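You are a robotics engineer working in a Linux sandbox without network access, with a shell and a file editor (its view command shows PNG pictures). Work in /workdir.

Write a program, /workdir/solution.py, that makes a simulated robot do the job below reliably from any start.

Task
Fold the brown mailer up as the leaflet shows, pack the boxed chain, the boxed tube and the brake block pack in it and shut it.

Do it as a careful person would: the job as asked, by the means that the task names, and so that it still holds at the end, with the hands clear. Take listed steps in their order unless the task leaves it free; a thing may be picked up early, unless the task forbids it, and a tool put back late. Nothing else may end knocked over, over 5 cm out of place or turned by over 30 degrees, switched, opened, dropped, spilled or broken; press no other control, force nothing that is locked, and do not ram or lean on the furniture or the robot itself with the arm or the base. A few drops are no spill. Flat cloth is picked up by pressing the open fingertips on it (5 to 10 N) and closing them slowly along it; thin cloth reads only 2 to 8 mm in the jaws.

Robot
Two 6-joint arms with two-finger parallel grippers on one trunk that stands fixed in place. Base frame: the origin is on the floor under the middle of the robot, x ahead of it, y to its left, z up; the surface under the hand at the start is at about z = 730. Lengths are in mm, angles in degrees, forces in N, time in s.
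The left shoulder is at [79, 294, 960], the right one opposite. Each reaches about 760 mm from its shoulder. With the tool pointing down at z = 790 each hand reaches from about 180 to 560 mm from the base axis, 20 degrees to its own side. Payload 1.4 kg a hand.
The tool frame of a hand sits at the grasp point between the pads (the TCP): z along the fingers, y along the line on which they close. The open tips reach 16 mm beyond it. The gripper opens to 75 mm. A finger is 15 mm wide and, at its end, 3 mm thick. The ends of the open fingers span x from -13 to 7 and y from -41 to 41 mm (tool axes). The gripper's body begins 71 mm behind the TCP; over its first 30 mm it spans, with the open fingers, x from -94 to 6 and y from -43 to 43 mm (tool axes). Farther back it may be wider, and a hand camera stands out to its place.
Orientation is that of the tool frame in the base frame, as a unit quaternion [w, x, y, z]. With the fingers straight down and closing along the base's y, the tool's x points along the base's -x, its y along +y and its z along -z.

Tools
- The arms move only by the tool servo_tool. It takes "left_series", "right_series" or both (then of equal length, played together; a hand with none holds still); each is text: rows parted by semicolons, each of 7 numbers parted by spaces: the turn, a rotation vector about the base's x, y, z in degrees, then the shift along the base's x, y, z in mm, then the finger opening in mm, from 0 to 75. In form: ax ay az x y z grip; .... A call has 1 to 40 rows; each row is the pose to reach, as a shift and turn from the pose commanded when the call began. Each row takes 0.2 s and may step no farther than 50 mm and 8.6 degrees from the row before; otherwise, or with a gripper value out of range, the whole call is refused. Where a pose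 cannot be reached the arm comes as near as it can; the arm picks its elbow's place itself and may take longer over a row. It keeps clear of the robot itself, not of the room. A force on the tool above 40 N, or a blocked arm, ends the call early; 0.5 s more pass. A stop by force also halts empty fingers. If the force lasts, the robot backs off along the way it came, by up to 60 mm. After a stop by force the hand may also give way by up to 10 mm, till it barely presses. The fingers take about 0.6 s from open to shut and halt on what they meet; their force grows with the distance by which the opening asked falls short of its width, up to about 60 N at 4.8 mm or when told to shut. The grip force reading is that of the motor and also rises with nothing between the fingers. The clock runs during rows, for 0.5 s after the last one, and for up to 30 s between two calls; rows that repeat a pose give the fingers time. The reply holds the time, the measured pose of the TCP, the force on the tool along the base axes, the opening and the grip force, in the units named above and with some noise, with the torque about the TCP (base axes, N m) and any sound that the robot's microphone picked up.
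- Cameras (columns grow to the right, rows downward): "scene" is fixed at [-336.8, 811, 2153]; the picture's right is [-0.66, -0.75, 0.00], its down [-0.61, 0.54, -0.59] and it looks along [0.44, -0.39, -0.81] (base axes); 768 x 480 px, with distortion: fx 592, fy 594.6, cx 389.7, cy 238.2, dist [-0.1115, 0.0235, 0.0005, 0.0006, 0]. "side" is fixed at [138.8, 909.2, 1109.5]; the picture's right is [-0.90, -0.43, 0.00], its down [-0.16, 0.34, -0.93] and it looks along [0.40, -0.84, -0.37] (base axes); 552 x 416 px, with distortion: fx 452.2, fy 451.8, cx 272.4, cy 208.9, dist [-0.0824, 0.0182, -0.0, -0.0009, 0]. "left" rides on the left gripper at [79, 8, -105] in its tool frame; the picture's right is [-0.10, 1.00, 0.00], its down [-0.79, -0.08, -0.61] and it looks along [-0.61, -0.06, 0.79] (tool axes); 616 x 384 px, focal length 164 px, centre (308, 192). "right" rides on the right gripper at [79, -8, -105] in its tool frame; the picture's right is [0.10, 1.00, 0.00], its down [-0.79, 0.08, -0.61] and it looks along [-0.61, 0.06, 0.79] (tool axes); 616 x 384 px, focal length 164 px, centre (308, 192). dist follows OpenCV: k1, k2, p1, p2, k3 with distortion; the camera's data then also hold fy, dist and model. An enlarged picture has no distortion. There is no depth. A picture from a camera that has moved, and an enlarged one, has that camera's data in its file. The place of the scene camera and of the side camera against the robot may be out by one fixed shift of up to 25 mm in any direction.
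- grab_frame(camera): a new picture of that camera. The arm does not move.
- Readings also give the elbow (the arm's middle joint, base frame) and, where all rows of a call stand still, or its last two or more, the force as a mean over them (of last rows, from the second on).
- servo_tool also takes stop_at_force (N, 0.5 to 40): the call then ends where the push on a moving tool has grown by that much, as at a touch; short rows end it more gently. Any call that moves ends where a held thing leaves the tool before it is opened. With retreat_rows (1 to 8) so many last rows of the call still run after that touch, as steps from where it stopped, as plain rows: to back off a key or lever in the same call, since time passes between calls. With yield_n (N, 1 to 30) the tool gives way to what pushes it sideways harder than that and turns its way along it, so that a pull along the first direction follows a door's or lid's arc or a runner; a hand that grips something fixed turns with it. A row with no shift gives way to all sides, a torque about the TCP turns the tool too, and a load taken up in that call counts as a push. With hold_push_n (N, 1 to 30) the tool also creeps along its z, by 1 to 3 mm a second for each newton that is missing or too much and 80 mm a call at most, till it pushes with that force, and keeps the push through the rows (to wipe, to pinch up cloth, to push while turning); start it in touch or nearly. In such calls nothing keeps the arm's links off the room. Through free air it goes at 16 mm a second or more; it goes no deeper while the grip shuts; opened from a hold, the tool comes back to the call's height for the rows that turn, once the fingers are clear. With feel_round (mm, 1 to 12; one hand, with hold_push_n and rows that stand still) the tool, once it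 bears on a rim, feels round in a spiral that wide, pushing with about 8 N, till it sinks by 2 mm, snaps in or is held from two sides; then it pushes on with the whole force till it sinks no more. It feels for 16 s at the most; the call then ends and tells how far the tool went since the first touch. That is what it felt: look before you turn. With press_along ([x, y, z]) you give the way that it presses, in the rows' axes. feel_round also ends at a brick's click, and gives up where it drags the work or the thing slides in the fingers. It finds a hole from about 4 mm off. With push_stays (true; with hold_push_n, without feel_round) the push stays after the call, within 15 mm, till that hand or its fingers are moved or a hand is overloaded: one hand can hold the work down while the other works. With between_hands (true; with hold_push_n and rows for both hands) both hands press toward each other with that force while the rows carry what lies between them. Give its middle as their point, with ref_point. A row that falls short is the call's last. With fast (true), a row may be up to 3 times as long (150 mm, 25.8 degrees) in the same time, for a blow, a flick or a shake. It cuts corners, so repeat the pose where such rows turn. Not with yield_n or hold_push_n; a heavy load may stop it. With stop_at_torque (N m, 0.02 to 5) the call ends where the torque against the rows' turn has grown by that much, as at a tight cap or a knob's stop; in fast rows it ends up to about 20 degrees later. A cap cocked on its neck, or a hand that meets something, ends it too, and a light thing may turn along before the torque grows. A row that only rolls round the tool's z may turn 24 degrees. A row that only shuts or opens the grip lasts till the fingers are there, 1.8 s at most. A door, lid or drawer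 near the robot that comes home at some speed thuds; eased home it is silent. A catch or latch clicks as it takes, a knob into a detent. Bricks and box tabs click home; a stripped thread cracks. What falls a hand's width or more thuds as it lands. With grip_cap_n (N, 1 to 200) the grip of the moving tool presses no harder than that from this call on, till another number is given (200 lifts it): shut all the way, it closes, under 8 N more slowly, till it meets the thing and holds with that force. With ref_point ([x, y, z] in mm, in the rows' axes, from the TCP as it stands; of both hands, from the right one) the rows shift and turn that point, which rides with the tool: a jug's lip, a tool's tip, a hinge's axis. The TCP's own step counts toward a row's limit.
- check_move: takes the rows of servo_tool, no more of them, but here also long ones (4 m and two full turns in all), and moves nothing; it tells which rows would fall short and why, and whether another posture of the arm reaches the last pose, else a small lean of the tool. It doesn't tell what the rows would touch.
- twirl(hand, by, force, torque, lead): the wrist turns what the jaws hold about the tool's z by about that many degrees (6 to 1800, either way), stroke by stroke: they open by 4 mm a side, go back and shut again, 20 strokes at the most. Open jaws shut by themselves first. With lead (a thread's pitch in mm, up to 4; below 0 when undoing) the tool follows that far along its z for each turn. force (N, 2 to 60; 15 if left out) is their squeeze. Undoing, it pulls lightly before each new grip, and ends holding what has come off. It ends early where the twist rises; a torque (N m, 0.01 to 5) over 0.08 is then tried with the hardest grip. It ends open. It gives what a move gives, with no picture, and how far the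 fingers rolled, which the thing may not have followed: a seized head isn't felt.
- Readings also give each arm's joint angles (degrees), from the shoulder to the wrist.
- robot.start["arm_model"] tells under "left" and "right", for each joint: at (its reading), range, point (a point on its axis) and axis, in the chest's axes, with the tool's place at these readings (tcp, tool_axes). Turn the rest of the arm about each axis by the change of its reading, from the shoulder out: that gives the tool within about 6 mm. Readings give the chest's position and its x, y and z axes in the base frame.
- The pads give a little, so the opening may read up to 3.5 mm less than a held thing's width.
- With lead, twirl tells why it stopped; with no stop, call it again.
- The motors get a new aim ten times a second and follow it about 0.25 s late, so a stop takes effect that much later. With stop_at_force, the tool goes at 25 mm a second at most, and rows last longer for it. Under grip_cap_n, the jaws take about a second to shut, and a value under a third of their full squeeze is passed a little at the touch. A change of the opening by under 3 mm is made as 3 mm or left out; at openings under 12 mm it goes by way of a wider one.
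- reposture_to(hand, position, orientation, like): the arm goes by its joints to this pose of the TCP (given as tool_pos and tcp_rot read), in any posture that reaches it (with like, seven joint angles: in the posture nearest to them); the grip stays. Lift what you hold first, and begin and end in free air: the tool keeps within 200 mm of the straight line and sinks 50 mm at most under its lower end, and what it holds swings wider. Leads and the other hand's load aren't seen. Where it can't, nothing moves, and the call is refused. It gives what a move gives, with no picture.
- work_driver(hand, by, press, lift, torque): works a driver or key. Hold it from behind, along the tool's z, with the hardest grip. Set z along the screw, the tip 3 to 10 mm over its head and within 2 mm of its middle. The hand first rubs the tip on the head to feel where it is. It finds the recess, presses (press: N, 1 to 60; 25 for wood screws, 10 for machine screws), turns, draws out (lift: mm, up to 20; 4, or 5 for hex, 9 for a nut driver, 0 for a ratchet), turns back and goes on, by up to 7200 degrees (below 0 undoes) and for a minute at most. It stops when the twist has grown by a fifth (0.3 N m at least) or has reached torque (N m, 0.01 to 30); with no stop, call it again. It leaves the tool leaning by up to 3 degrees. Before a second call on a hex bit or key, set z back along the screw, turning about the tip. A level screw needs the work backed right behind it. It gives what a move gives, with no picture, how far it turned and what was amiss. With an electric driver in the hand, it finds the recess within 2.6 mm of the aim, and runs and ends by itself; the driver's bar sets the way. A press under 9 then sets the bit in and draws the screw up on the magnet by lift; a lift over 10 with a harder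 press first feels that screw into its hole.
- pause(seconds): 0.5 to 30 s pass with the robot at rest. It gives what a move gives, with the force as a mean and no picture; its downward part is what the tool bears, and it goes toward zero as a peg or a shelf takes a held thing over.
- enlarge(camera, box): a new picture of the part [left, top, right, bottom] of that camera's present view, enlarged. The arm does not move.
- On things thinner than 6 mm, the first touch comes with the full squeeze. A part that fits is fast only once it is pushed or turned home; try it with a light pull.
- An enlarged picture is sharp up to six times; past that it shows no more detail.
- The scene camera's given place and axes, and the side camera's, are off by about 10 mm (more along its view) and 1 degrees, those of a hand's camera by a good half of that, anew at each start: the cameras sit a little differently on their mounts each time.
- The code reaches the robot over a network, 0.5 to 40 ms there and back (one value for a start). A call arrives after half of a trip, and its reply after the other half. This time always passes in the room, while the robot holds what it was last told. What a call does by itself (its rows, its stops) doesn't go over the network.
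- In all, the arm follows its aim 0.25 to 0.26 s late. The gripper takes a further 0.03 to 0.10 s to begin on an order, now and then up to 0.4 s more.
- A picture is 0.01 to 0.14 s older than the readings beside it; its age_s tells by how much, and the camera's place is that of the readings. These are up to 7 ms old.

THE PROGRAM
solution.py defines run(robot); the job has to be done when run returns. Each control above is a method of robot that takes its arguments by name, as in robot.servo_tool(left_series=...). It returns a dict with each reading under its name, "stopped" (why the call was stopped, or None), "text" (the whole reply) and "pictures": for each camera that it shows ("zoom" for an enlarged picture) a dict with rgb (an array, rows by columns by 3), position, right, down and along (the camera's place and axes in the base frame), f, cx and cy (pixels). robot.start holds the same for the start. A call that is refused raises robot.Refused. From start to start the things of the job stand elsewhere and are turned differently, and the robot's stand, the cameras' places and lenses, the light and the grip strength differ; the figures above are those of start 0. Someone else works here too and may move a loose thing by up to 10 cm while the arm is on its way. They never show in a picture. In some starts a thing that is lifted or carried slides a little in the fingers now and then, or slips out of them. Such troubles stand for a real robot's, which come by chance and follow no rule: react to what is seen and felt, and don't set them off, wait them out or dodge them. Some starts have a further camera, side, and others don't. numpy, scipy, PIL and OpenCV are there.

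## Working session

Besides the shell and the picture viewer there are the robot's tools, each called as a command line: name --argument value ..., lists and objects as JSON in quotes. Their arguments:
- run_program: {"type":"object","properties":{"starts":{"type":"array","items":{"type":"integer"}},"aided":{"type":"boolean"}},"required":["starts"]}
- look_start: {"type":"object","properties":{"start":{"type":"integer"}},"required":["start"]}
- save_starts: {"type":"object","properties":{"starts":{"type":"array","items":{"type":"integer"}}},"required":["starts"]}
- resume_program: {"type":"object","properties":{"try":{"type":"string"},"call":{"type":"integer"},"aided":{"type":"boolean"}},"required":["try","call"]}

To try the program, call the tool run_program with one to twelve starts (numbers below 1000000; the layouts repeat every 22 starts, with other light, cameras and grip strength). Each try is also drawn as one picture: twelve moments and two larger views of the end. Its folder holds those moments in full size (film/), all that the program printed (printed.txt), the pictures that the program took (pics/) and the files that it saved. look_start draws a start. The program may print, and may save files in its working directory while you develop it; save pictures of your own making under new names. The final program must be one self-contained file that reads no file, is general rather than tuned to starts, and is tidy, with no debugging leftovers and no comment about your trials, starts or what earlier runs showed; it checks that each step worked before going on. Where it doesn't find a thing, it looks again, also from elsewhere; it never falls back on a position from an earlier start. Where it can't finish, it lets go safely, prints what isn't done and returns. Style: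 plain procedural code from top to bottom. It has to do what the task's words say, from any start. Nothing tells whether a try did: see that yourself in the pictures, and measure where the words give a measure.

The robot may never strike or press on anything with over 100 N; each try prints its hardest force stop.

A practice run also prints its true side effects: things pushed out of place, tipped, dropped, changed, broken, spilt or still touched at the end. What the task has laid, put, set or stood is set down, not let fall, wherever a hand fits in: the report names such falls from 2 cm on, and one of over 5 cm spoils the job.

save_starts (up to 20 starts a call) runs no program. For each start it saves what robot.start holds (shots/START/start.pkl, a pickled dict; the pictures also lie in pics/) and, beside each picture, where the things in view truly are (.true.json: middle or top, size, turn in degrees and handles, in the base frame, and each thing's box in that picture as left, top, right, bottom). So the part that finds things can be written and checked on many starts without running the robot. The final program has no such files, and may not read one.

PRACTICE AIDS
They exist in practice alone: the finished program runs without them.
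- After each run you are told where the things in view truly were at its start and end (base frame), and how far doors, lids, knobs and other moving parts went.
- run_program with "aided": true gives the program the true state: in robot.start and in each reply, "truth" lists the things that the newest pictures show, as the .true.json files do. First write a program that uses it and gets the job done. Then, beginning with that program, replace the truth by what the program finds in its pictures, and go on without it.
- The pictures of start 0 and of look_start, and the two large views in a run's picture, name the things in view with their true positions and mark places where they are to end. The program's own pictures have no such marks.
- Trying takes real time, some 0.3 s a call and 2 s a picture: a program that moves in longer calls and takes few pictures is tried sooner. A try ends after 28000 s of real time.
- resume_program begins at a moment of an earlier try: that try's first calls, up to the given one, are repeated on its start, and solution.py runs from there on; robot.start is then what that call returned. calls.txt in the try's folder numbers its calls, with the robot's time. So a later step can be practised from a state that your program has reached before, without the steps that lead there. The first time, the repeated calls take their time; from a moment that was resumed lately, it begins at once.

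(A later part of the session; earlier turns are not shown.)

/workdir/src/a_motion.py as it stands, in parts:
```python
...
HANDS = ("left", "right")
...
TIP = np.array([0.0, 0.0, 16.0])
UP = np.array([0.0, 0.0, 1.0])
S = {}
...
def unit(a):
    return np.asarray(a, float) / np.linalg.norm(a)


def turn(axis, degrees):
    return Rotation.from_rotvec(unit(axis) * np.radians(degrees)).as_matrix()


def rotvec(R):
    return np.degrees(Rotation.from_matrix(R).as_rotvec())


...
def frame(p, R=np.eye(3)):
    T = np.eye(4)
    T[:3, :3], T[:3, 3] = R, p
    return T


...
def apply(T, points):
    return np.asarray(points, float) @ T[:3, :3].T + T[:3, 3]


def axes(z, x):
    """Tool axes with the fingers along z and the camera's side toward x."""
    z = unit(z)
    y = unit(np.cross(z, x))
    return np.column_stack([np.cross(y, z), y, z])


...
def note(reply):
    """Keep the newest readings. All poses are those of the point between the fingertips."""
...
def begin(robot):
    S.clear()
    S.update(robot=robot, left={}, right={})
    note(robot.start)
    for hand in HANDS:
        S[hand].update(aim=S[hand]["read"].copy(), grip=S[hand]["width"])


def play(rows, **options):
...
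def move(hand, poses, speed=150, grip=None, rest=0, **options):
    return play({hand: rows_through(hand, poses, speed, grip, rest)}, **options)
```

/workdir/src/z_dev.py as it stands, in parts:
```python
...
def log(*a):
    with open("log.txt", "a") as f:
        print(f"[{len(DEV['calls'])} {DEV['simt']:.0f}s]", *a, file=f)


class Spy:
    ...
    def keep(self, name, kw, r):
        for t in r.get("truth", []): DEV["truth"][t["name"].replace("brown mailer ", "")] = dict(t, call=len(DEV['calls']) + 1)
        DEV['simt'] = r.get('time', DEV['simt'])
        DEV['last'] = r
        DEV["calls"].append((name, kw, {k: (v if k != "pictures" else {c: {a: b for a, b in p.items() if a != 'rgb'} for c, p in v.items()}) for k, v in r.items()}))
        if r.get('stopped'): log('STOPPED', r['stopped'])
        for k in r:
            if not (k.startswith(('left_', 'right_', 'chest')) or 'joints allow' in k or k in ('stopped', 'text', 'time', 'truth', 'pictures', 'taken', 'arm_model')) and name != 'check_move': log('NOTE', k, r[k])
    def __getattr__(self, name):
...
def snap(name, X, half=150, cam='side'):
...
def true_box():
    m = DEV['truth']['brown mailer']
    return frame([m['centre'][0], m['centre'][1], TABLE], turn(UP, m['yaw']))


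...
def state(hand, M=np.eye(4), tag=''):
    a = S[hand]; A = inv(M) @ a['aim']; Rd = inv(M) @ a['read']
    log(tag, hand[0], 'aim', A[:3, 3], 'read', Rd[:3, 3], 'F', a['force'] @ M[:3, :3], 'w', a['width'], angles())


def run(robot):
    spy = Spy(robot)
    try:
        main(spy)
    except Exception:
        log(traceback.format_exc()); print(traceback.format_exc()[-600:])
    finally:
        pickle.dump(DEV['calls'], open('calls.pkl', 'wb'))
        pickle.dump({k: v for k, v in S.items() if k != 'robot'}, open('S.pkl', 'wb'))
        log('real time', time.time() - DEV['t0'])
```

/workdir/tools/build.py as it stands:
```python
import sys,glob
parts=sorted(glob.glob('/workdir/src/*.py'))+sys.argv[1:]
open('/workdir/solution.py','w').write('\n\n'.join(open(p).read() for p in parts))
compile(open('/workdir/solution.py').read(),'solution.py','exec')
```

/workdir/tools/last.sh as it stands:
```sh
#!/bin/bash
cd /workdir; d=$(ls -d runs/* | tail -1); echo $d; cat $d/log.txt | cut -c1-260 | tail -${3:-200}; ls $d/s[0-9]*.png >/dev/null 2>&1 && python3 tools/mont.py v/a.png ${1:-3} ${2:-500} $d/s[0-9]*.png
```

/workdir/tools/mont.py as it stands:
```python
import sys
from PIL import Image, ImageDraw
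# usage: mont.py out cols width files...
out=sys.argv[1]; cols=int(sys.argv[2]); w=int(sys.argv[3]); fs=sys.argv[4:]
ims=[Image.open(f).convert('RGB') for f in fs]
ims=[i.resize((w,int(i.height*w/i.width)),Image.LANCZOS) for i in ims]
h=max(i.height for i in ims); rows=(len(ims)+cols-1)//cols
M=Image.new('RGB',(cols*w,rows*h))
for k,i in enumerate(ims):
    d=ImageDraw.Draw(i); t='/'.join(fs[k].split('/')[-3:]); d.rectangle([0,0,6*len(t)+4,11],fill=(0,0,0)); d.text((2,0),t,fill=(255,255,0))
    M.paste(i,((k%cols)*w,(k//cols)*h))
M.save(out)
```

run_program --starts '[10]' --aided true

```text
start 10: the program ran to its end; ended at 52 s after 46 calls; force stops 0; side effects: spares mailer is still touched; picture: runs/005_start10/film.png
truly, at the start (base frame, mm): brown mailer middle [368.0, 15.0, 731.0], turned -74.0 degrees; boxed chain middle [553.0, -303.0, 749.0], turned 97.0 degrees; brown mailer inside top [372.0, 16.0, 733.0], turned -74.0 degrees; boxed tube middle [471.0, -312.0, 755.0], turned 94.0 degrees; brake block pack middle [628.0, -295.0, 748.0], turned 96.0 degrees; brown mailer front wall middle [282.0, -9.0, 731.0], turned to 0.0 degrees (shut 90.0, open 0.0); brown mailer left front ear middle [250.0, 108.0, 731.0], turned to -0.0 degrees (shut 90.0, open 0.0); brown mailer right front ear middle [316.0, -125.0, 731.0], turned to -0.0 degrees (shut 90.0, open 0.0); brown mailer right inner wall middle [421.0, -173.0, 731.0], turned to 0.0 degrees (shut 90.0, open 0.0); brown mailer left outer wall middle [333.0, 140.0, 731.0], turned to -0.0 degrees (shut 90.0, open 0.0); brown mailer right wall top middle [412.0, -141.0, 731.0], turned to 0.0 degrees (shut 90.0, open 0.0); brown mailer left wall top middle [324.0, 172.0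, 731.0], turned to 0.0 degrees (shut 90.0, open 0.0); brown mailer right outer wall middle [403.0, -109.0, 731.0], turned to -0.0 degrees (shut 90.0, open 0.0); brown mailer back wall middle [454.0, 40.0, 731.0], turned to -0.0 degrees (shut 90.0, open 0.0); brown mailer left inner wall middle [315.0, 204.0, 731.0], turned to 0.0 degrees (shut 90.0, open 0.0); brown mailer left back ear middle [420.0, 156.0, 731.0], turned to 0.0 degrees (shut 90.0, open 0.0)
truly, at the end (base frame, mm): brown mailer middle [368.0, 16.0, 731.0], turned -74.0 degrees; boxed chain middle [553.0, -303.0, 749.0], turned 97.0 degrees; brown mailer inside top [371.0, 17.0, 733.0], turned -74.0 degrees; boxed tube middle [471.0, -312.0, 755.0], turned 94.0 degrees; brake block pack middle [628.0, -295.0, 748.0], turned 96.0 degrees; brown mailer left inner wall middle [314.0, 205.0, 732.0], turned to -0.0 degrees (shut 90.0, open 0.0); brown mailer right outer wall middle [403.0, -108.0, 731.0], turned to 0.0 degrees (shut 90.0, open 0.0); brown mailer left wall top middle [323.0, 173.0, 732.0], turned to -0.0 degrees (shut 90.0, open 0.0); brown mailer right back ear middle [485.0, -77.0, 731.0], turned to 0.0 degrees (shut 90.0, open 0.0); brown mailer left outer wall middle [333.0, 140.0, 732.0], turned to 0.0 degrees (shut 90.0, open 0.0); brown mailer right wall top middle [412.0, -141.0, 731.0], turned to -0.0 degrees (shut 90.0, open 0.0); brown mailer back wall middle [454.0, 40.0, 731.0], turned to 0.0 degrees (shut 90.0, open 0.0); brown mailer right front ear middle [316.0, -125.0, 731.0], turned to 0.0 degrees (shut 90.0, open 0.0); brown mailer front wall middle [282.0, -8.0, 731.0], turned to 0.0 degrees (shut 90.0, open 0.0); brown mailer right inner wall middle [421.0, -173.0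, 731.0], turned to -0.0 degrees (shut 90.0, open 0.0); brown mailer left front ear middle [250.0, 108.0, 732.0], turned to -0.0 degrees (shut 90.0, open 0.0)
truly, parts that move: brown mailer front wall turns from 90 (shut) to 0 (open) degrees: 0 at the start, 0 to 0 on the way, 0 at the end; brown mailer left front ear turns from 90 (shut) to 0 (open) degrees: -0 at the start, -0 to -0 on the way, -0 at the end; brown mailer right front ear turns from 90 (shut) to 0 (open) degrees: -0 at the start, -0 to -0 on the way, 0 at the end; brown mailer right inner wall turns from 90 (shut) to 0 (open) degrees: 0 at the start, 0 to 0 on the way, -0 at the end; brown mailer left outer wall turns from 90 (shut) to 0 (open) degrees: -0 at the start, -0 to -0 on the way, 0 at the end; brown mailer right wall top turns from 90 (shut) to 0 (open) degrees: 0 at the start, 0 to 0 on the way, -0 at the end; brown mailer left wall top turns from 90 (shut) to 0 (open) degrees: 0 at the start, 0 to 0 on the way, -0 at the end; brown mailer right outer wall turns from 90 (shut) to 0 (open) degrees: -0 at the start, -0 to -0 on the way, 0 at the end
```

```bash
/workdir/tools/last.sh
```

```text
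runs/005_start10
[1 4s]  l aim [-245.    0.   20.] read [-245.    -0.9   19.1] F [0.8 0.7 3.1] w 0.0 M368,15,731,-74,t0 
[2 7s]  r aim [60. 10. 20.] read [62.9 11.4 20.6] F [-0.7 -0.1  3.4] w 0.0 M368,15,731,-74,t0 
[18 19s] touch r aim [ 60.   10.  -10.5] read [60.2  8.7  1.5] F [ 6.9 -5.5 18.1] w 0.0 M368,15,731,-74,t0 
[19 19s] NOTE 2.10 times; it has an f, cx and cy of its own 
[25 23s] touch l aim [-245.     0.    -2.5] read [-245.    -2.    -1.4] F [-2.6 -2.5  9.9] w 0.0 M368,15,731,-74,t0 
[26 24s]  l aim [-245.     0.     0.1] read [-245.1   -1.6   -1. ] F [-1.7  1.5 -0.7] w 0.0 M368,16,731,-74,t0 
[27 25s]  l aim [-235.     0.     0.1] read [-235.8   -1.1   -0.8] F [-1.1  3.9 -3.2] w 0.0 M368,16,731,-74,t0 
[28 26s]  l aim [-230.     0.     0.1] read [-230.8   -1.2   -0.8] F [-1.8  3.6 -4.1] w 0.0 M368,16,731,-74,t0 
[29 27s]  l aim [-226.     0.     0.1] read [-226.5   -0.6   -0.9] F [-0.5  2.3  0.9] w 0.0 M368,16,731,-74,t0 
[30 28s]  l aim [-222.     0.     0.1] read [-225.7   -1.1   -1. ] F [-8.4  3.6  2.9] w 0.0 M368,16,731,-74,t0 
[31 29s]  l aim [-218.     0.     0.1] read [-225.    -1.4   -1.5] F [-14.6   2.9  12. ] w 0.0 M368,16,731,-74,t0 
[32 30s]  l aim [-217.     0.     2.1] read [-225.    -1.4   -1.4] F [-14.1   3.    9.9] w 0.0 M368,16,731,-74,t0 
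[33 31s]  l aim [-216.     0.     5.1] read [-225.1   -1.2   -0.6] F [-9.9  1.9  1.2] w 0.0 M368,16,731,-74,t0 
[34 32s]  l aim [-214.     0.    10.1] read [-216.7   -1.     6.7] F [-0.9  2.3 -4.4] w 0.0 M368,16,731,-74,t0 
[35 33s]  l aim [-208.     0.    20.1] read [-208.9    0.6   18. ] F [-1.1  2.5 -5.3] w 0.0 M368,16,731,-74,t0 
[36 34s]  l aim [-200.     0.    30.1] read [-200.9    0.3   28.5] F [ 0.3  1.4 -4.6] w 0.0 M368,16,731,-74,t0 
[37 35s]  l aim [-170.     0.    40.1] read [-169.6   -3.    40. ] F [-1.6  0.9 -2.6] w 0.0 M368,16,731,-74,t0 
[38 37s]  l aim [-140.     0.    45.1] read [-140.2   -3.2   45.3] F [-0.2 -0.2 -2.6] w 0.0 M368,16,731,-74,t0 
[39 38s]  l aim [-120.     0.    45.1] read [-120.3   -2.7   46.2] F [-2.3 -3.7  2.3] w 0.0 M368,16,731,-74,t0 
[40 39s]  l aim [-100.     0.    45.1] read [-100.2   -2.6   45. ] F [-3.4 -3.7  3.3] w 0.0 M368,16,731,-74,t0 
[41 39s] NOTE 2.50 times; it has an f, cx and cy of its own 
[42 41s]  l aim [-200.    0.   45.] read [-201.3    1.8   42.7] F [ 0.8  2.2 -4.2] w 0.0 M368,16,731,-74,t0 
[43 41s] NOTE 2.50 times; it has an f, cx and cy of its own 
[44 45s]  l aim [-200.    0.   45.] read [-201.4    1.3   42.7] F [ 0.3  0.7 -3.8] w 0.0 M368,16,731,-74,t0 
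[45 49s]  l aim [-200.    0.   45.] read [-201.4    1.3   42.7] F [-0.   2.1 -3.6] w 0.0 M368,16,731,-74,t0 
[46 52s]  l aim [-200.    0.   45.] read [-201.4    1.3   42.7] F [ 0.4  0.5 -3.7] w 0.0 M368,16,731,-74,t0 
[46 52s] real time 93.81389856338501
```

View /workdir/v/a.png

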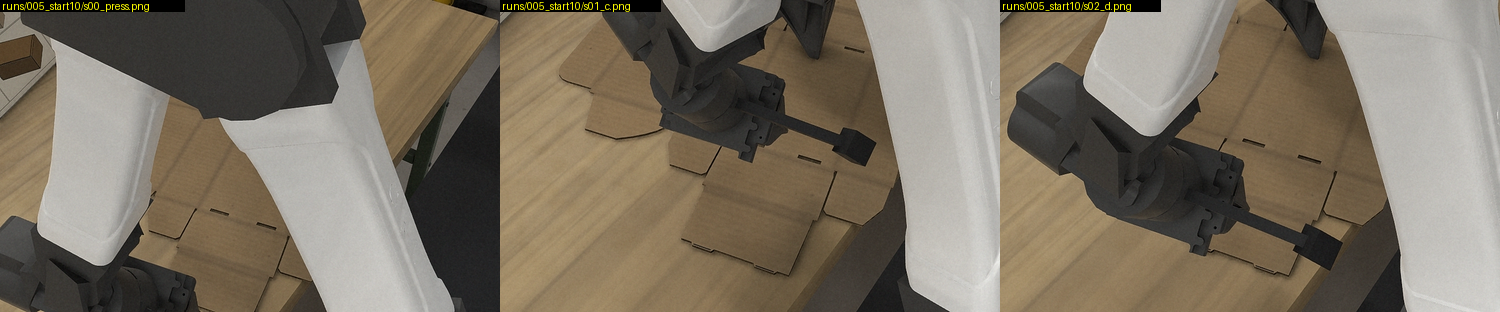

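```bash
cd /workdir; sed -i "s/ and name != 'check_move': log/ and name not in ('check_move', 'enlarge'): log/" src/z_dev.py; cat > exp/e1.py <<'EOF'
def touch(hand, T, M, force=7, step=1.5):
    for i in range(30):
        move(hand, [frame(-UP*step*i) @ T])
        if S[hand]['force'][2] > force: break
    state(hand, M, 'touch')
    return S[hand]['read'][2,3]-T[2,3]

def main(robot):
    begin(robot)
    M = true_box()
    def P(p, z=(0,0,-1), x=(0,-1,0)): return M @ frame(p, axes(z, x))
    tilt=lambda a:(np.sin(np.radians(a)),0,-np.cos(np.radians(a)))
    move('left', [P([-245,0,150])], grip=0, rest=2)
    zr=(-0.4,0,-1)
    move('right', [P([60,10,100],zr), P([60,10,15],zr)], grip=0, rest=0); state('right', M)
    move('right', [P([60,10,-12],zr)], speed=20); state('right', M)
    for name,a,g,x,off in [('closed10',10,0,(0,-1,0),(0,0,0)),('open20',20,50,(0,-1,0),(0,-25,0)),('open45',45,50,(0,-1,0),(0,-25,0)),('open55',55,50,(0,-1,0),(0,-25,0))]:
        R=axes(tilt(a),x)
        off=np.array(off,float)
        if (R@off)[2]>0: off=-off
        Q=lambda p: M@frame(p,R)@frame(-off)
        log(name)
        move('left', [Q([-240,0,30]),Q([-240,0,8])], grip=g)
        z0=4+touch('left', Q([-240,0,4]), M, step=2)+1.2
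        move('left', [Q([-240,0,z0]),Q([-220,0,z0])], speed=30); state('left', M)
        for u,z in [(-219,6),(-216,12),(-210,20)]:
            move('left', [Q([u,0,z0+z])], speed=30); state('left', M)
        snap(name, apply(M,[-200,0,10]), 70, 'side')
        move('left', [Q([-245,0,15])], speed=60); state('left', M)
EOF
python3 tools/build.py exp/e1.py
```

```text
(no output)
```

run_program --starts '[10]' --aided true

```text
start 10: the program ran to its end; ended at 49 s after 49 calls; force stops 0; side effects: spares mailer is still touched; picture: runs/006_start10/film.png
truly, at the start (base frame, mm): brown mailer middle [368.0, 15.0, 731.0], turned -74.0 degrees; boxed chain middle [553.0, -303.0, 749.0], turned 97.0 degrees; brown mailer inside top [372.0, 16.0, 733.0], turned -74.0 degrees; boxed tube middle [471.0, -312.0, 755.0], turned 94.0 degrees; brake block pack middle [628.0, -295.0, 748.0], turned 96.0 degrees; brown mailer front wall middle [282.0, -9.0, 731.0], turned to 0.0 degrees (shut 90.0, open 0.0); brown mailer left front ear middle [250.0, 108.0, 731.0], turned to -0.0 degrees (shut 90.0, open 0.0); brown mailer right front ear middle [316.0, -125.0, 731.0], turned to -0.0 degrees (shut 90.0, open 0.0); brown mailer right inner wall middle [421.0, -173.0, 731.0], turned to 0.0 degrees (shut 90.0, open 0.0); brown mailer left outer wall middle [333.0, 140.0, 731.0], turned to -0.0 degrees (shut 90.0, open 0.0); brown mailer right wall top middle [412.0, -141.0, 731.0], turned to 0.0 degrees (shut 90.0, open 0.0); brown mailer left wall top middle [324.0, 172.0, 731.0], turned to 0.0 degrees (shut 90.0, open 0.0); brown mailer right outer wall middle [403.0, -109.0, 731.0], turned to -0.0 degrees (shut 90.0, open 0.0);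 brown mailer back wall middle [454.0, 40.0, 731.0], turned to -0.0 degrees (shut 90.0, open 0.0); brown mailer left inner wall middle [315.0, 204.0, 731.0], turned to 0.0 degrees (shut 90.0, open 0.0); brown mailer left back ear middle [420.0, 156.0, 731.0], turned to 0.0 degrees (shut 90.0, open 0.0)
truly, at the end (base frame, mm): brown mailer middle [368.0, 16.0, 731.0], turned -74.0 degrees; boxed chain middle [553.0, -303.0, 749.0], turned 97.0 degrees; brown mailer inside top [371.0, 17.0, 733.0], turned -74.0 degrees; boxed tube middle [471.0, -312.0, 755.0], turned 94.0 degrees; brake block pack middle [628.0, -295.0, 748.0], turned 96.0 degrees; brown mailer left inner wall middle [314.0, 205.0, 732.0], turned to 0.8 degrees (shut 90.0, open 0.0); brown mailer right outer wall middle [403.0, -108.0, 731.0], turned to 0.0 degrees (shut 90.0, open 0.0); brown mailer left wall top middle [323.0, 173.0, 732.0], turned to 0.6 degrees (shut 90.0, open 0.0); brown mailer right back ear middle [485.0, -77.0, 732.0], turned to 0.0 degrees (shut 90.0, open 0.0); brown mailer right wall top middle [412.0, -141.0, 732.0], turned to -0.0 degrees (shut 90.0, open 0.0); brown mailer back wall middle [454.0, 40.0, 731.0], turned to 0.0 degrees (shut 90.0, open 0.0); brown mailer right front ear middle [316.0, -125.0, 732.0], turned to 0.0 degrees (shut 90.0, open 0.0); brown mailer front wall middle [282.0, -8.0, 732.0], turned to 0.0 degrees (shut 90.0, open 0.0); brown mailer left outer wall middle [333.0, 140.0, 732.0], turned to 0.0 degrees (shut 90.0, open 0.0); brown mailer right inner wall middle [421.0, -173.0, 732.0], turned to -0.0 degrees (shut 90.0, open 0.0); brown mailer left back ear middle [420.0, 156.0, 732.0], turned to 0.0 degrees (shut 90.0, open 0.0)
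truly, parts that move: brown mailer front wall turns from 90 (shut) to 0 (open) degrees: 0 at the start, 0 to 0 on the way, 0 at the end; brown mailer left front ear turns from 90 (shut) to 0 (open) degrees: -0 at the start, -0 to -0 on the way, -0 at the end; brown mailer right front ear turns from 90 (shut) to 0 (open) degrees: -0 at the start, -0 to -0 on the way, 0 at the end; brown mailer right inner wall turns from 90 (shut) to 0 (open) degrees: 0 at the start, 0 to 0 on the way, -0 at the end; brown mailer left outer wall turns from 90 (shut) to 0 (open) degrees: -0 at the start, -0 to 8.5 on the way, 0 at the end; brown mailer right wall top turns from 90 (shut) to 0 (open) degrees: 0 at the start, 0 to 0 on the way, -0 at the end; brown mailer left wall top turns from 90 (shut) to 0 (open) degrees: 0 at the start, 0 to 4.5 on the way, 0.6 at the end; brown mailer right outer wall turns from 90 (shut) to 0 (open) degrees: -0 at the start, -0 to -0 on the way, 0 at the end
```

```bash
/workdir/tools/last.sh 4 400
```

```text
runs/006_start10
[2 6s]  r aim [60. 10. 15.] read [63.8  7.8 15.8] F [-0.1 -1.1  2.3] w 0.0 M368,15,731,-74,t0 
[3 8s]  r aim [ 60.  10. -12.] read [61.2  8.4  1.2] F [ 7.2 -3.1 21.8] w 0.0 M368,15,731,-74,t0 
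[3 8s] closed10
[9 13s] touch l aim [-240.    0.   -4.] read [-241.6   -0.5   -1.7] F [-0.1 -0.1 10.3] w 0.0 M368,15,731,-74,t0 
[10 15s]  l aim [-220.     0.    -0.5] read [-225.7   -0.2   -1. ] F [-4.6 -3.9  2.3] w 0.0 M368,16,731,-74,t0 
[11 16s]  l aim [-219.     0.     5.5] read [-225.6   -0.3    3.3] F [-4.1  1.4 -3.9] w 0.0 M368,16,731,-74,t0 LOW=2
[12 16s]  l aim [-216.     0.    11.5] read [-225.1   -0.9    7.7] F [-3.9  1.6 -4.5] w 0.0 M368,16,731,-74,t0 LIW=1 LOW=2 LWT=1
[13 17s]  l aim [-210.     0.    19.5] read [-222.8   -1.4   15.1] F [-2.1 -0.4 -4. ] w 0.0 M368,16,731,-74,t0 LIW=1 LWT=1
[15 19s]  l aim [-245.    0.   15.] read [-246.3   -0.8   13.8] F [ 2.   4.5 -3. ] w 0.0 M368,16,731,-74,t0 LIW=1 LWT=1
[15 19s] open20
[21 23s] touch l aim [-216.5   -0.     4.6] read [-217.3   -0.1    7.2] F [-1.6 -0.2 12.7] w 49.4 M368,16,731,-74,t0 LIW=1 LWT=1
[22 25s]  l aim [-196.5    0.     8.4] read [-214.2   -1.8    5.5] F [-10.5   2.9  15.3] w 50.2 M368,16,731,-74,t0 LIW=1 LWT=1
[23 26s]  l aim [-195.5    0.    14.4] read [-200.1   -1.5   11.3] F [-3.2  3.  -3.6] w 49.8 M368,16,731,-74,t0 LIW=1 LWT=1
[24 27s]  l aim [-192.5   -0.    20.4] read [-193.9    0.8   18.6] F [-1.   1.2 -3.8] w 49.4 M368,16,731,-74,t0 LIW=1 LWT=1
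[25 28s]  l aim [-186.5    0.    28.4] read [-188.1    0.8   26.1] F [-1.1  0.9 -5.4] w 49.4 M368,16,731,-74,t0 LIW=1 LWT=1
[27 29s]  l aim [-221.5    0.    23.6] read [-222.6    1.1   21.6] F [ 0.5  3.8 -3.2] w 49.4 M368,16,731,-74,t0 LIW=1 LWT=1
[27 29s] open45
[32 33s] touch l aim [-222.3    0.    15.7] read [-222.5   -2.7   16.8] F [-3.5 -1.9 10.7] w 49.4 M368,16,731,-74,t0 LIW=1 LWT=1
[33 35s]  l aim [-202.3    0.    18. ] read [-206.4   -2.9   16.8] F [-7.7  1.8  5. ] w 49.8 M368,16,731,-74,t0 LIW=1 LWT=1
[34 36s]  l aim [-201.3    0.    24. ] read [-206.3   -2.2   19.3] F [-5.1  2.3 -4.1] w 49.8 M368,16,731,-74,t0 LIW=1 LOW=1 LWT=1
[35 37s]  l aim [-198.3    0.    30. ] read [-205.2   -2.4   23.3] F [-6.2  2.9 -5.9] w 49.8 M368,16,731,-74,t0 LIW=1 LOW=2 LWT=1
[36 38s]  l aim [-192.3    0.    38. ] read [-203.8   -2.6   28.3] F [-8.8  4.1 -2.7] w 50.2 M368,16,731,-74,t0 LIW=4 LOW=2 LWT=4
[38 39s]  l aim [-227.3    0.    32.7] read [-228.     0.8   31.7] F [ 1.5 -3.4  1.3] w 49.4 M368,16,731,-74,t0 LIW=1 LWT=1
[38 39s] open55
[43 43s] touch l aim [-225.7    0.    18.5] read [-226.5   -2.3   20.1] F [-1.5 -2.   7.6] w 49.4 M368,16,731,-74,t0 LIW=1 LWT=1
[44 44s]  l aim [-205.7    0.    21.3] read [-209.3   -2.2   20.1] F [-3.1 -0.6  3.3] w 49.4 M368,16,731,-74,t0 LIW=1 LOW=1 LWT=1
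[45 45s]  l aim [-204.7    0.    27.3] read [-206.4   -0.9   23.7] F [-1.8  2.4 -4.6] w 49.8 M368,16,731,-74,t0 LIW=1 LOW=3 LWT=1
[46 46s]  l aim [-201.7    0.    33.3] read [-203.    -1.3   29.3] F [-3.   2.8 -5.4] w 49.8 M368,16,731,-74,t0 LIW=2 LOW=5 LWT=2
[47 47s]  l aim [-195.7    0.    41.3] read [-197.3   -1.7   37.9] F [-3.4  3.6 -4.4] w 49.8 M368,16,731,-74,t0 LIW=4 LOW=8 LWT=4
[49 48s]  l aim [-230.7    0.    35.5] read [-230.4    2.1   35. ] F [ 2.5 -3.4  3.8] w 49.4 M368,16,731,-74,t0 LIW=1 LWT=1
[49 48s] real time 96.39722609519958
```

View /workdir/v/a.png

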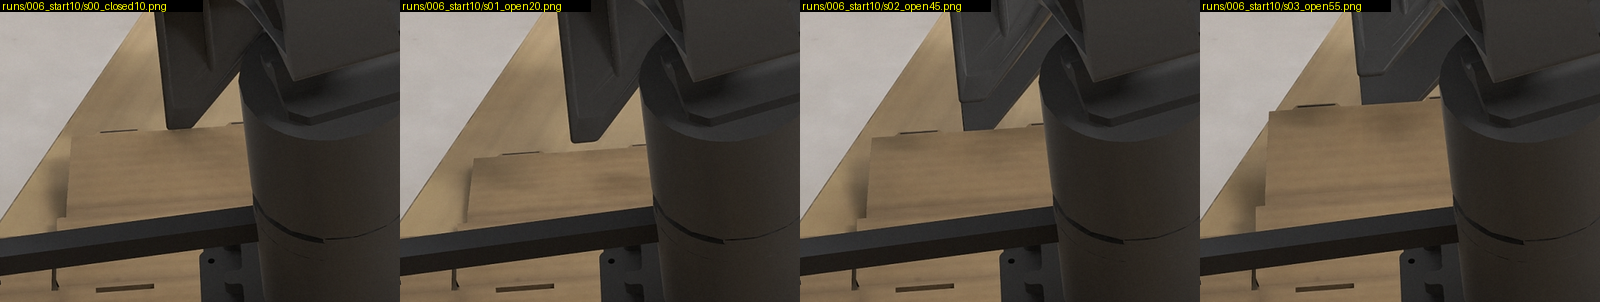

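```bash
cd /workdir; cat > src/b_kin.py <<'EOF'
def arm_chain(model, chest):
    keep = [0, 1, 3, 4, 5, 6]
    chain = {key: np.array(model[key], float)[keep] for key in ("at", "range", "point", "axis")}
    chain["point"] = chain["point"] + chest
    R = Rotation.from_matrix(np.array(model["tool_axes"], float).T).as_matrix()
    chain["tip"] = frame(np.array(model["tcp"]) + chest, R) @ frame(TIP)
    chain["cross"] = [np.cross(np.eye(3), unit(a)) for a in chain["axis"]]
    return chain


def forward(chain, q):
    """The fingertips' pose at joint angles q, with each joint's point and axis."""
    R, p = np.eye(3), np.zeros(3)
    points, directions = [], []
    for K, point, axis, a in zip(chain["cross"], chain["point"], chain["axis"], np.radians(q - chain["at"])):
        points.append(R @ point + p)
        directions.append(R @ axis)
        R = R @ (np.eye(3) + np.sin(a) * K + (1 - np.cos(a)) * K @ K)
        p = points[-1] - R @ point
    return frame(p, R) @ chain["tip"], np.array(points), np.array(directions)


def inverse(chain, goal, q):
    """Joint angles near q for a pose, and the degrees left to the nearest joint end (below 0: out of reach)."""
    q = np.array(q, float)
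    for _ in range(40):
        T, points, directions = forward(chain, q)
        error = np.r_[goal[:3, 3] - T[:3, 3], 200 * np.radians(rotvec(goal[:3, :3] @ T[:3, :3].T))]
        if np.linalg.norm(error) < 0.3:
            return q, min(np.min(q - chain["range"][:, 0]), np.min(chain["range"][:, 1] - q))
        J = np.vstack([np.cross(directions, T[:3, 3] - points).T, 200 * directions.T])
        step = np.degrees(np.linalg.solve(J.T @ J + 60 * np.eye(6), J.T @ error))
        q += step * min(1.0, 25 / np.abs(step).max())
    return q, -50.0 - np.linalg.norm(error)
EOF
python3 - <<'EOF'
s=open('src/a_motion.py').read()
s=s.replace('''grip=S[hand]["width"])
''','''grip=S[hand]["width"])
        S[hand]["chain"] = arm_chain(robot.start["arm_model"][hand], np.array(robot.start["chest position"]))
''')
open('src/a_motion.py','w').write(s)
EOF
cat > tools/lib.py <<'EOF'
import glob,pickle,json,sys
for _p in sorted(glob.glob('/workdir/src/*.py')): exec(compile(open(_p).read(),_p,'exec'))
class FakeRobot:
    def __init__(s,n): s.start=pickle.load(open(f'/workdir/shots/{n}/start.pkl','rb'))
def truth_of(n):
    T={}
    for f in glob.glob(f'/workdir/shots/{n}/pics/*.true.json'):
        for t in json.load(open(f))['things']: T[t['name']]=t
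    return T
def log(*a): print(*a)
EOF
cat > tools/t1.py <<'EOF'
from lib import *
begin(FakeRobot(10))
C=pickle.load(open('/workdir/runs/006_start10/calls.pkl','rb'))
for c in C[::8]:
    if 'left_tool_pos' not in c[2]: continue
    note(c[2])
    for h in HANDS:
        T=forward(S[h]['chain'],S[h]['joints'])[0]; Rd=S[h]['read']
        print(h,T[:3,3]-Rd[:3,3],rotvec(T[:3,:3]@Rd[:3,:3].T),S[h]['joints'])
begin(FakeRobot(10))
# inward/outward tilt limits against radius
ch=S['left']['chain']
for z in (735,800,900):
  for r in (200,250,300,350,400,450,500,550,600,650,700,750):
    out=[]
    for x in ((-1,0,0),(0,1,0)):
      ok=[]
      for t in range(-70,95,5):
        R=turn((0,1,0),-t)@axes((0,0,-1),x)
        q,m=inverse(ch,frame([60+r,300,z],R),[0,30,90,40,90,0 if x[0] else -90])
        if m>0: ok.append(t)
      out.append((ok[0],ok[-1]) if ok else None)
    print(z,r,out)
EOF
cd tools; python3 t1.py
```

```text
left [-0.1 -0.4  0. ] [-0. -0. -0.] [  7.6   6.2 117.6  56.4  90.4  24. ]
right [ 0.1 -0.3  0.4] [-0. -0.  0.] [  4.9  -0.6 113.5  66.7  89.6   4.4]
left [-0.1 -0.   0.2] [-0.1 -0.1  0. ] [  2.4  26.6 135.2  15.3  81.   18.9]
right [-0.3  0.3 -0.2] [ 0.1 -0.   0. ] [27.2 54.  84.3 37.9 67.5 12.2]
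left [-0.3 -0.3  0.2] [-0.1 -0.1  0. ] [  1.   24.3 136.4  13.5  71.5  18.3]
right [-0.3  0.2 -0.3] [-0.1 -0.   0. ] [27.2 54.  84.3 37.9 67.5 12.2]
left [-0.5 -0.5 -0. ] [-0.   0.1 -0.1] [  6.8  22.7 134.4  14.7  72.   23.7]
right [-0.3  0.4 -0.1] [ 0.  -0.  -0.1] [27.2 54.  84.3 37.9 67.4 12.3]
left [-0.1 -0.   0.2] [ 0.  -0.   0.1] [-10.3  31.6 139.8   3.5  46.3   7.8]
right [ 0.1 -0.2  0. ] [ 0.  -0.1 -0.1] [27.1 54.  84.3 37.9 67.4 12.3]
left [-0.3 -0.4  0.2] [-0.   0.  -0.1] [-19.5  37.7 136.   11.7  35.9  -6. ]
right [ 0.  -0.1  0. ] [ 0. -0. -0.] [27.1 54.  84.3 37.9 67.3 12.3]
left [ 0.  -0.2  0.4] [-0.  -0.1 -0. ] [-20.4  34.7 135.9  14.6  35.7  -6.7]
right [0.4 0.  0.1] [ 0.1 -0.1 -0. ] [27.1 54.  84.3 37.8 67.3 12.3]
735 200 [(-60, 30), (-60, 20)]
735 250 [(-50, 40), (-50, 35)]
735 300 [(-40, 55), (-40, 45)]
735 350 [(-30, 60), (-35, 55)]
735 400 [(-20, 65), (-25, 60)]
735 450 [(-5, 70), (-15, 65)]
735 500 [(5, 75), (-5, 70)]
735 550 [(15, 80), (5, 80)]
735 600 [(25, 85), (15, 85)]
735 650 [(40, 90), (30, 90)]
735 700 [(50, 90), (45, 90)]
735 750 [(70, 90), (65, 80)]
800 200 [(-55, 35), (-55, 30)]
800 250 [(-40, 45), (-45, 35)]
800 300 [(-35, 55), (-35, 50)]
800 350 [(-25, 65), (-30, 60)]
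800 400 [(-15, 70), (-20, 65)]
800 450 [(-5, 75), (-10, 70)]
800 500 [(5, 80), (-5, 75)]
800 550 [(15, 85), (10, 80)]
800 600 [(30, 90), (20, 90)]
800 650 [(40, 90), (30, 90)]
800 700 [(50, 90), (45, 90)]
800 750 [(70, 90), (60, 90)]
900 200 [(-35, 60), (-30, 55)]
900 250 [(-25, 65), (-25, 55)]
900 300 [(-20, 70), (-20, 60)]
900 350 [(-10, 80), (-15, 75)]
900 400 [(-5, 85), (-10, 75)]
900 450 [(5, 85), (-5, 80)]
900 500 [(15, 90), (5, 85)]
900 550 [(25, 90), (15, 90)]
900 600 [(35, 90), (25, 90)]
900 650 [(45, 90), (35, 90)]
900 700 [(55, 90), (45, 90)]
900 750 [(70, 90), (60, 90)]
```

```bash
cd /workdir; cat > exp/e2.py <<'EOF'
def touch(hand, T, M, force=7, step=1.5):
    for i in range(30):
        move(hand, [frame(-UP*step*i) @ T])
        if S[hand]['force'][2] > force: break
    state(hand, M, 'touch')
    return S[hand]['read'][2,3]-T[2,3]

def main(robot):
    begin(robot)
    M = true_box()
    sn=lambda a:np.sin(np.radians(a)); cs=lambda a:np.cos(np.radians(a))
    def P(p, z=(0,0,-1), x=(0,-1,0)): return M @ frame(p, axes(z, x))
    Q=lambda v,z,a=12: P([-50,v,z],(0,sn(a),-cs(a)),(-1,0,0))
    move('left', [Q(-135,150),Q(-135,10)], grip=0)
    zr=(-0.7,0,-1)
    move('right', [P([65,20,100],zr), P([65,20,15],zr)], grip=0, rest=0); state('right', M)
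    move('right', [P([65,20,-12],zr)], speed=20); state('right', M)
    z0=4+touch('left', Q(-135,4), M, step=2)+1.2
    move('left', [Q(-135,z0),Q(-117,z0)], speed=30); state('left', M)
    def arc(th,r,off,a=12): return Q(-59-r*cs(th)-off*sn(th), z0+r*sn(th)-off*cs(th),a)
    for th in (10,20,30,40):
        move('left', [arc(th,57,0,12+th/2)], speed=30); state('left', M, th)
    snap('40', apply(M,[0,-60,30]), 120, 'side')
    move('left', [Q(-125,25,35)], speed=30); state('left', M, 'rel')
    move('left', [Q(-128,5,45),Q(-116,5,45)], speed=30); state('left', M, 'under')
    last=10
    for top in (60,90,90,110,130,150):
        move('left', [arc(th,50,5,max(12,45-max(0,th-45))) for th in np.arange(last,top+1,10)], speed=60); state('left', M, top)
        last=max(10,top-60)
        move('left', [arc(th,50,5,max(12,45-max(0,th-45))) for th in np.arange(top,last-1,-10)], speed=60); state('left', M, 'rel')
        if top in (90,130): snap(str(top), apply(M,[0,-60,30]), 120, 'side')
    for i in range(2):
        note(robot.pause(seconds=4)); state('left', M)
EOF
python3 tools/build.py exp/e2.py
```

```text
(no output)
```

run_program --starts '[10]' --aided true

```text
start 10: the program ran to its end; ended at 61 s after 50 calls; force stops 3, the hardest at 44 N; side effects: none; picture: runs/007_start10/film.png
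truly, at the start (base frame, mm): brown mailer middle [368.0, 15.0, 731.0], turned -74.0 degrees; boxed chain middle [553.0, -303.0, 749.0], turned 97.0 degrees; brown mailer inside top [372.0, 16.0, 733.0], turned -74.0 degrees; boxed tube middle [471.0, -312.0, 755.0], turned 94.0 degrees; brake block pack middle [628.0, -295.0, 748.0], turned 96.0 degrees; brown mailer front wall middle [282.0, -9.0, 731.0], turned to 0.0 degrees (shut 90.0, open 0.0); brown mailer left front ear middle [250.0, 108.0, 731.0], turned to -0.0 degrees (shut 90.0, open 0.0); brown mailer right front ear middle [316.0, -125.0, 731.0], turned to -0.0 degrees (shut 90.0, open 0.0); brown mailer right inner wall middle [421.0, -173.0, 731.0], turned to 0.0 degrees (shut 90.0, open 0.0); brown mailer left outer wall middle [333.0, 140.0, 731.0], turned to -0.0 degrees (shut 90.0, open 0.0); brown mailer right wall top middle [412.0, -141.0, 731.0], turned to 0.0 degrees (shut 90.0, open 0.0); brown mailer left wall top middle [324.0, 172.0, 731.0], turned to 0.0 degrees (shut 90.0, open 0.0); brown mailer right outer wall middle [403.0, -109.0, 731.0], turned to -0.0 degrees (shut 90.0, open 0.0); brown mailer back wall middle [454.0, 40.0, 731.0], turned to -0.0 degrees (shut 90.0, open 0.0); brown mailer left inner wall middle [315.0, 204.0, 731.0], turned to 0.0 degrees (shut 90.0, open 0.0); brown mailer left back ear middle [420.0, 156.0, 731.0], turned to 0.0 degrees (shut 90.0, open 0.0)
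truly, at the end (base frame, mm): brown mailer middle [367.0, 23.0, 732.0], turned -75.0 degrees; boxed chain middle [553.0, -303.0, 749.0], turned 97.0 degrees; brown mailer inside top [370.0, 24.0, 733.0], turned -75.0 degrees; boxed tube middle [471.0, -312.0, 755.0], turned 94.0 degrees; brake block pack middle [628.0, -295.0, 748.0], turned 96.0 degrees; brown mailer right outer wall middle [400.0, -101.0, 732.0], turned to 0.0 degrees (shut 90.0, open 0.0); brown mailer left front ear middle [250.0, 117.0, 732.0], turned to 0.0 degrees (shut 90.0, open 0.0); brown mailer front wall middle [281.0, 0.0, 731.0], turned to -0.0 degrees (shut 90.0, open 0.0); brown mailer right back ear middle [483.0, -71.0, 732.0], turned to 0.0 degrees (shut 90.0, open 0.0); brown mailer right wall top middle [409.0, -134.0, 732.0], turned to -0.0 degrees (shut 90.0, open 0.0); brown mailer back wall middle [453.0, 47.0, 731.0], turned to -0.0 degrees (shut 90.0, open 0.0); brown mailer right front ear middle [313.0, -117.0, 732.0], turned to 0.0 degrees (shut 90.0, open 0.0); brown mailer right inner wall middle [418.0, -166.0, 732.0], turned to -0.0 degrees (shut 90.0, open 0.0); brown mailer left outer wall middle [333.0, 148.0, 731.0], turned to -0.0 degrees (shut 90.0, open 0.0); brown mailer left wall top middle [324.0, 180.0, 731.0], turned to 0.0 degrees (shut 90.0, open 0.0); brown mailer right lid wing middle [568.0, -36.0, 732.0], turned to 0.0 degrees (shut 90.0, open 0.0)
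truly, parts that move: brown mailer front wall turns from 90 (shut) to 0 (open) degrees: 0 at the start, 0 to 0 on the way, -0 at the end; brown mailer left front ear turns from 90 (shut) to 0 (open) degrees: -0 at the start, -0 to -0 on the way, 0 at the end; brown mailer right front ear turns from 90 (shut) to 0 (open) degrees: -0 at the start, -0 to -0 on the way, 0 at the end; brown mailer right inner wall turns from 90 (shut) to 0 (open) degrees: 0 at the start, 0 to 0 on the way, -0 at the end; brown mailer left outer wall turns from 90 (shut) to 0 (open) degrees: -0 at the start, -0 to 0.1 on the way, -0 at the end; brown mailer right wall top turns from 90 (shut) to 0 (open) degrees: 0 at the start, 0 to 0 on the way, -0 at the end; brown mailer left wall top turns from 90 (shut) to 0 (open) degrees: 0 at the start, 0 to 0 on the way, 0 at the end; brown mailer right outer wall turns from 90 (shut) to 0 (open) degrees: -0 at the start, -0 to -0 on the way, 0 at the end
```

```bash
/workdir/tools/last.sh 4 400
```

```text
runs/007_start10
[1 3s] NOTE left hand out of reach, approached as far as the arm can row 12 (row 12: the arm would meet the robot's body; short by 30.0 mm and 0.0 degrees)
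[2 6s]  r aim [65. 20. 15.] read [68.5 18.4 15.9] F [ 0.3 -1.2  3.2] w 0.0 M368,15,731,-74,t0 
[3 8s]  r aim [ 65.  20. -12.] read [61.9 19.2  2.1] F [ 5.6 -3.1 15.9] w 0.0 M366,21,731,-75,t0 
[25 24s] touch l aim [ -50. -135.  -38.] read [ -52.8 -137.   -37.1] F [-4.9 -2.8  8. ] w 0.0 M366,21,731,-75,t0 
[26 26s]  l aim [ -50.  -117.   -35.9] read [ -53.8 -137.   -37.1] F [ -0.8 -13.5  10.9] w 0.0 M366,21,731,-75,t0 
[27 27s] 10 l aim [ -50.  -115.1  -26. ] read [ -53.2 -133.8  -33.3] F [ 4.8 -5.7 -5.7] w 0.0 M366,21,731,-75,t0 
[28 28s] 20 l aim [ -50.  -112.6  -16.4] read [ -54.4 -127.7  -25. ] F [ 5.2 -5.  -6.4] w 0.0 M366,21,731,-75,t0 
[29 28s] NOTE left hand out of reach, approached as far as the arm can row 2 (row 2: the arm would meet the robot's body; short by 5.0 mm and 3.0 degrees)
[29 28s] 30 l aim [ -54.4 -126.2  -22.2] read [ -54.4 -126.2  -22.2] F [-0.6 -0.9 -8.5] w 0.0 M366,21,731,-75,t0 
[30 29s] NOTE left hand out of reach, approached as far as the arm can row 1 (row 1: the arm would meet the robot's body; short by 5.0 mm and 2.0 degrees)
[30 29s] 40 l aim [ -54.4 -126.2  -22.2] read [ -54.4 -126.2  -22.2] F [ 0.6 -1.4 -7. ] w 0.0 M366,21,731,-75,t0 
[32 30s] NOTE left hand out of reach, approached as far as the arm can row 1 (row 1: the arm would meet the robot's body; short by 6.0 mm and 2.0 degrees)
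[32 30s] rel l aim [ -54.4 -126.2  -22.2] read [ -54.4 -126.2  -22.2] F [-0.5 -1.8 -7.2] w 0.0 M366,22,731,-75,t0 
[33 31s] NOTE left hand out of reach, approached as far as the arm can row 1 (row 1: the arm would meet the robot's body; short by 5.0 mm and 5.0 degrees)
[33 31s] under l aim [ -54.4 -126.2  -22.2] read [ -54.4 -126.2  -22.2] F [-0.4 -1.9 -7.8] w 0.0 M366,22,731,-75,t0 
[34 32s] NOTE left hand out of reach, approached as far as the arm can row 1 (row 1: the arm would meet the robot's body; short by 4.0 mm and 7.0 degrees)
[34 32s] 60 l aim [ -54.4 -126.2  -22.2] read [ -54.4 -126.2  -22.2] F [-0.6 -1.5 -8.4] w 0.0 M366,22,731,-75,t0 
[35 33s] NOTE left hand out of reach, approached as far as the arm can row 6 (row 6: the arm would meet the robot's body; short by 7.0 mm and 6.0 degrees)
[35 33s] NOTE the left wrist leant on something, up to 17 N 
[35 33s] rel l aim [ -54.5 -123.2  -18. ] read [ -54.5 -123.2  -18. ] F [-4.  -2.9 -9. ] w 0.0 M366,22,731,-75,t0 
[36 34s] NOTE left hand out of reach, approached as far as the arm can row 1 (row 1: the arm would meet the robot's body; short by 7.0 mm and 8.0 degrees)
[36 34s] NOTE the left wrist leant on something, up to 16 N 
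[36 34s] 90 l aim [ -54.5 -123.2  -18. ] read [ -54.5 -123.2  -18. ] F [-4.6 -3.5 -9.1] w 0.0 M366,22,731,-75,t0 
[37 36s] STOPPED stopped in row 7 (left hand): the force on the tool passed its limit at 43 N (the readings are from after the stop); the commanded pose is now the measured one
[37 36s] NOTE the left wrist leant on something, up to 15 N 
[37 36s] NOTE stops so far 1, the hardest at 43 N
[37 36s] NOTE stopped in row 7 (left hand) the force on the tool passed its limit at 43 N (the readings are from after the stop); the commanded pose is now the measured one
[37 36s] rel l aim [ -60.7 -124.6   -1.2] read [ -60.7 -124.6   -1.2] F [ 2.9 -0.7  1.2] w 0.0 M366,22,731,-75,t0 
[39 37s] NOTE left hand out of reach, approached as far as the arm can row 3 (row 3: the arm would meet the robot's body; short by 6.0 mm and 10.0 degrees)
[39 37s] NOTE stops so far 1, the hardest at 43 N
[39 37s] 90 l aim [ -62.1 -124.1   -5.7] read [ -62.1 -124.1   -5.7] F [ 0.8 -4.8  9. ] w 0.0 M366,22,731,-75,t0 
[40 40s] NOTE left hand out of reach, approached as far as the arm can row 12 (row 12: the arm would meet the robot's body; short by 7.0 mm and 6.0 degrees)
[40 40s] NOTE the left wrist leant on something, up to 23 N 
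[40 40s] NOTE stops so far 1, the hardest at 43 N
[40 40s] rel l aim [ -67.  -120.2  -10.3] read [ -67.  -120.2  -10.3] F [-3.9 -9.6 27.5] w 0.0 M366,23,731,-75,t0 
[42 41s] NOTE left hand out of reach, approached as far as the arm can row 1 (row 1: the arm would meet the robot's body; short by 7.0 mm and 8.0 degrees)
[42 41s] NOTE the left wrist leant on something, up to 22 N 
[42 41s] NOTE stops so far 1, the hardest at 43 N
[42 41s] 110 l aim [ -67.  -120.2  -10.3] read [ -67.  -120.2  -10.3] F [ -3.7 -10.4  27.6] w 0.0 M366,23,731,-75,t0 
[43 42s] STOPPED stopped in row 4 (left hand): the force on the tool passed its limit at 44 N (the readings are from after the stop); the commanded pose is now the measured one
[43 42s] NOTE the left wrist leant on something, up to 22 N 
[43 42s] NOTE stops so far 2, the hardest at 44 N
[43 42s] NOTE stopped in row 4 (left hand) the force on the tool passed its limit at 44 N (the readings are from after the stop); the commanded pose is now the measured one
[43 42s] rel l aim [ -66.1 -123.3   -9. ] read [ -66.1 -123.3   -9. ] F [-0.2 -2.   5.4] w 0.0 M366,23,732,-75,t0 
[44 43s] NOTE left hand out of reach, approached as far as the arm can row 1 (row 1: the arm would meet the robot's body; short by 8.0 mm and 6.0 degrees)
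[44 43s] NOTE stops so far 2, the hardest at 44 N
[44 43s] 130 l aim [ -66.2 -124.    -9.1] read [ -66.2 -124.    -9.1] F [ 1.6 -2.4  4.5] w 0.0 M365,23,731,-75,t0 
[45 46s] NOTE stops so far 2, the hardest at 44 N
[45 46s] rel l aim [-50.  -80.8   9.4] read [ -69.4 -118.9    0.6] F [  2.7 -12.2   3.6] w 0.0 M367,23,732,-75,t0 
[47 49s] STOPPED stopped in row 9 (left hand): the force on the tool passed its limit at 40 N (the readings are from after the stop); the commanded pose is now the measured one
[47 49s] NOTE stops so far 3, the hardest at 44 N
[47 49s] NOTE stopped in row 9 (left hand) the force on the tool passed its limit at 40 N (the readings are from after the stop); the commanded pose is now the measured one
[47 49s] 150 l aim [ -70.9 -122.     2.2] read [ -70.9 -122.     2.2] F [ 3.2 -3.   1. ] w 0.0 M367,23,731,-75,t0 
[48 52s] NOTE stops so far 3, the hardest at 44 N
[48 52s] rel l aim [-50.  -64.   14.1] read [ -69.3 -116.8    2.5] F [  6.  -13.4  -8.7] w 0.0 M367,23,732,-75,t0 
[49 57s] NOTE stops so far 3, the hardest at 44 N
[49 57s]  l aim [-50.  -64.   14.1] read [ -69.3 -116.9    2.5] F [  6.4 -12.5  -9.2] w 0.0 M367,23,732,-75,t0 
[50 61s] NOTE stops so far 3, the hardest at 44 N
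[50 61s]  l aim [-50.  -64.   14.1] read [ -69.3 -116.9    2.5] F [  5.9 -14.1  -8.7] w 0.0 M367,23,732,-75,t0 
[50 61s] real time 93.30688309669495
```

View /workdir/v/a.png

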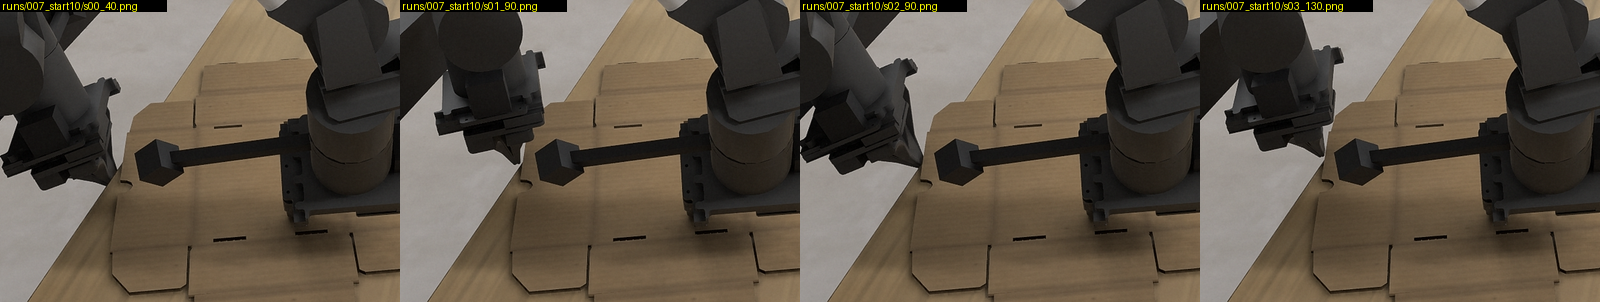

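```bash
cd /workdir; python3 - <<'EOF'
s=open('src/z_dev.py').read()
s=s.replace("'taken', 'arm_model'))","'taken', 'arm_model', 'stops so far') or k.startswith('stopped in'))")
s=s.replace("def run(robot):","""def must(why):
    if why: raise RuntimeError(why)


def run(robot):""")
open('src/z_dev.py','w').write(s)
s=open('exp/e2.py').read()
s="_move=move\ndef move(*a,**k): must(_move(*a,**k))\n"+s.replace("range(30)","range(8)").replace("zr=(-0.7,0,-1)","zr=(-0.55,0.25,-1)").replace("P([65,20,100],zr), P([65,20,15],zr)","P([65,30,100],zr,(0,1,0)), P([65,30,15],zr,(0,1,0))").replace("P([65,20,-12],zr)","P([65,30,-12],zr,(0,1,0))")
open('exp/e2.py','w').write(s)
EOF
python3 tools/build.py exp/e2.py
```

```text
(no output)
```

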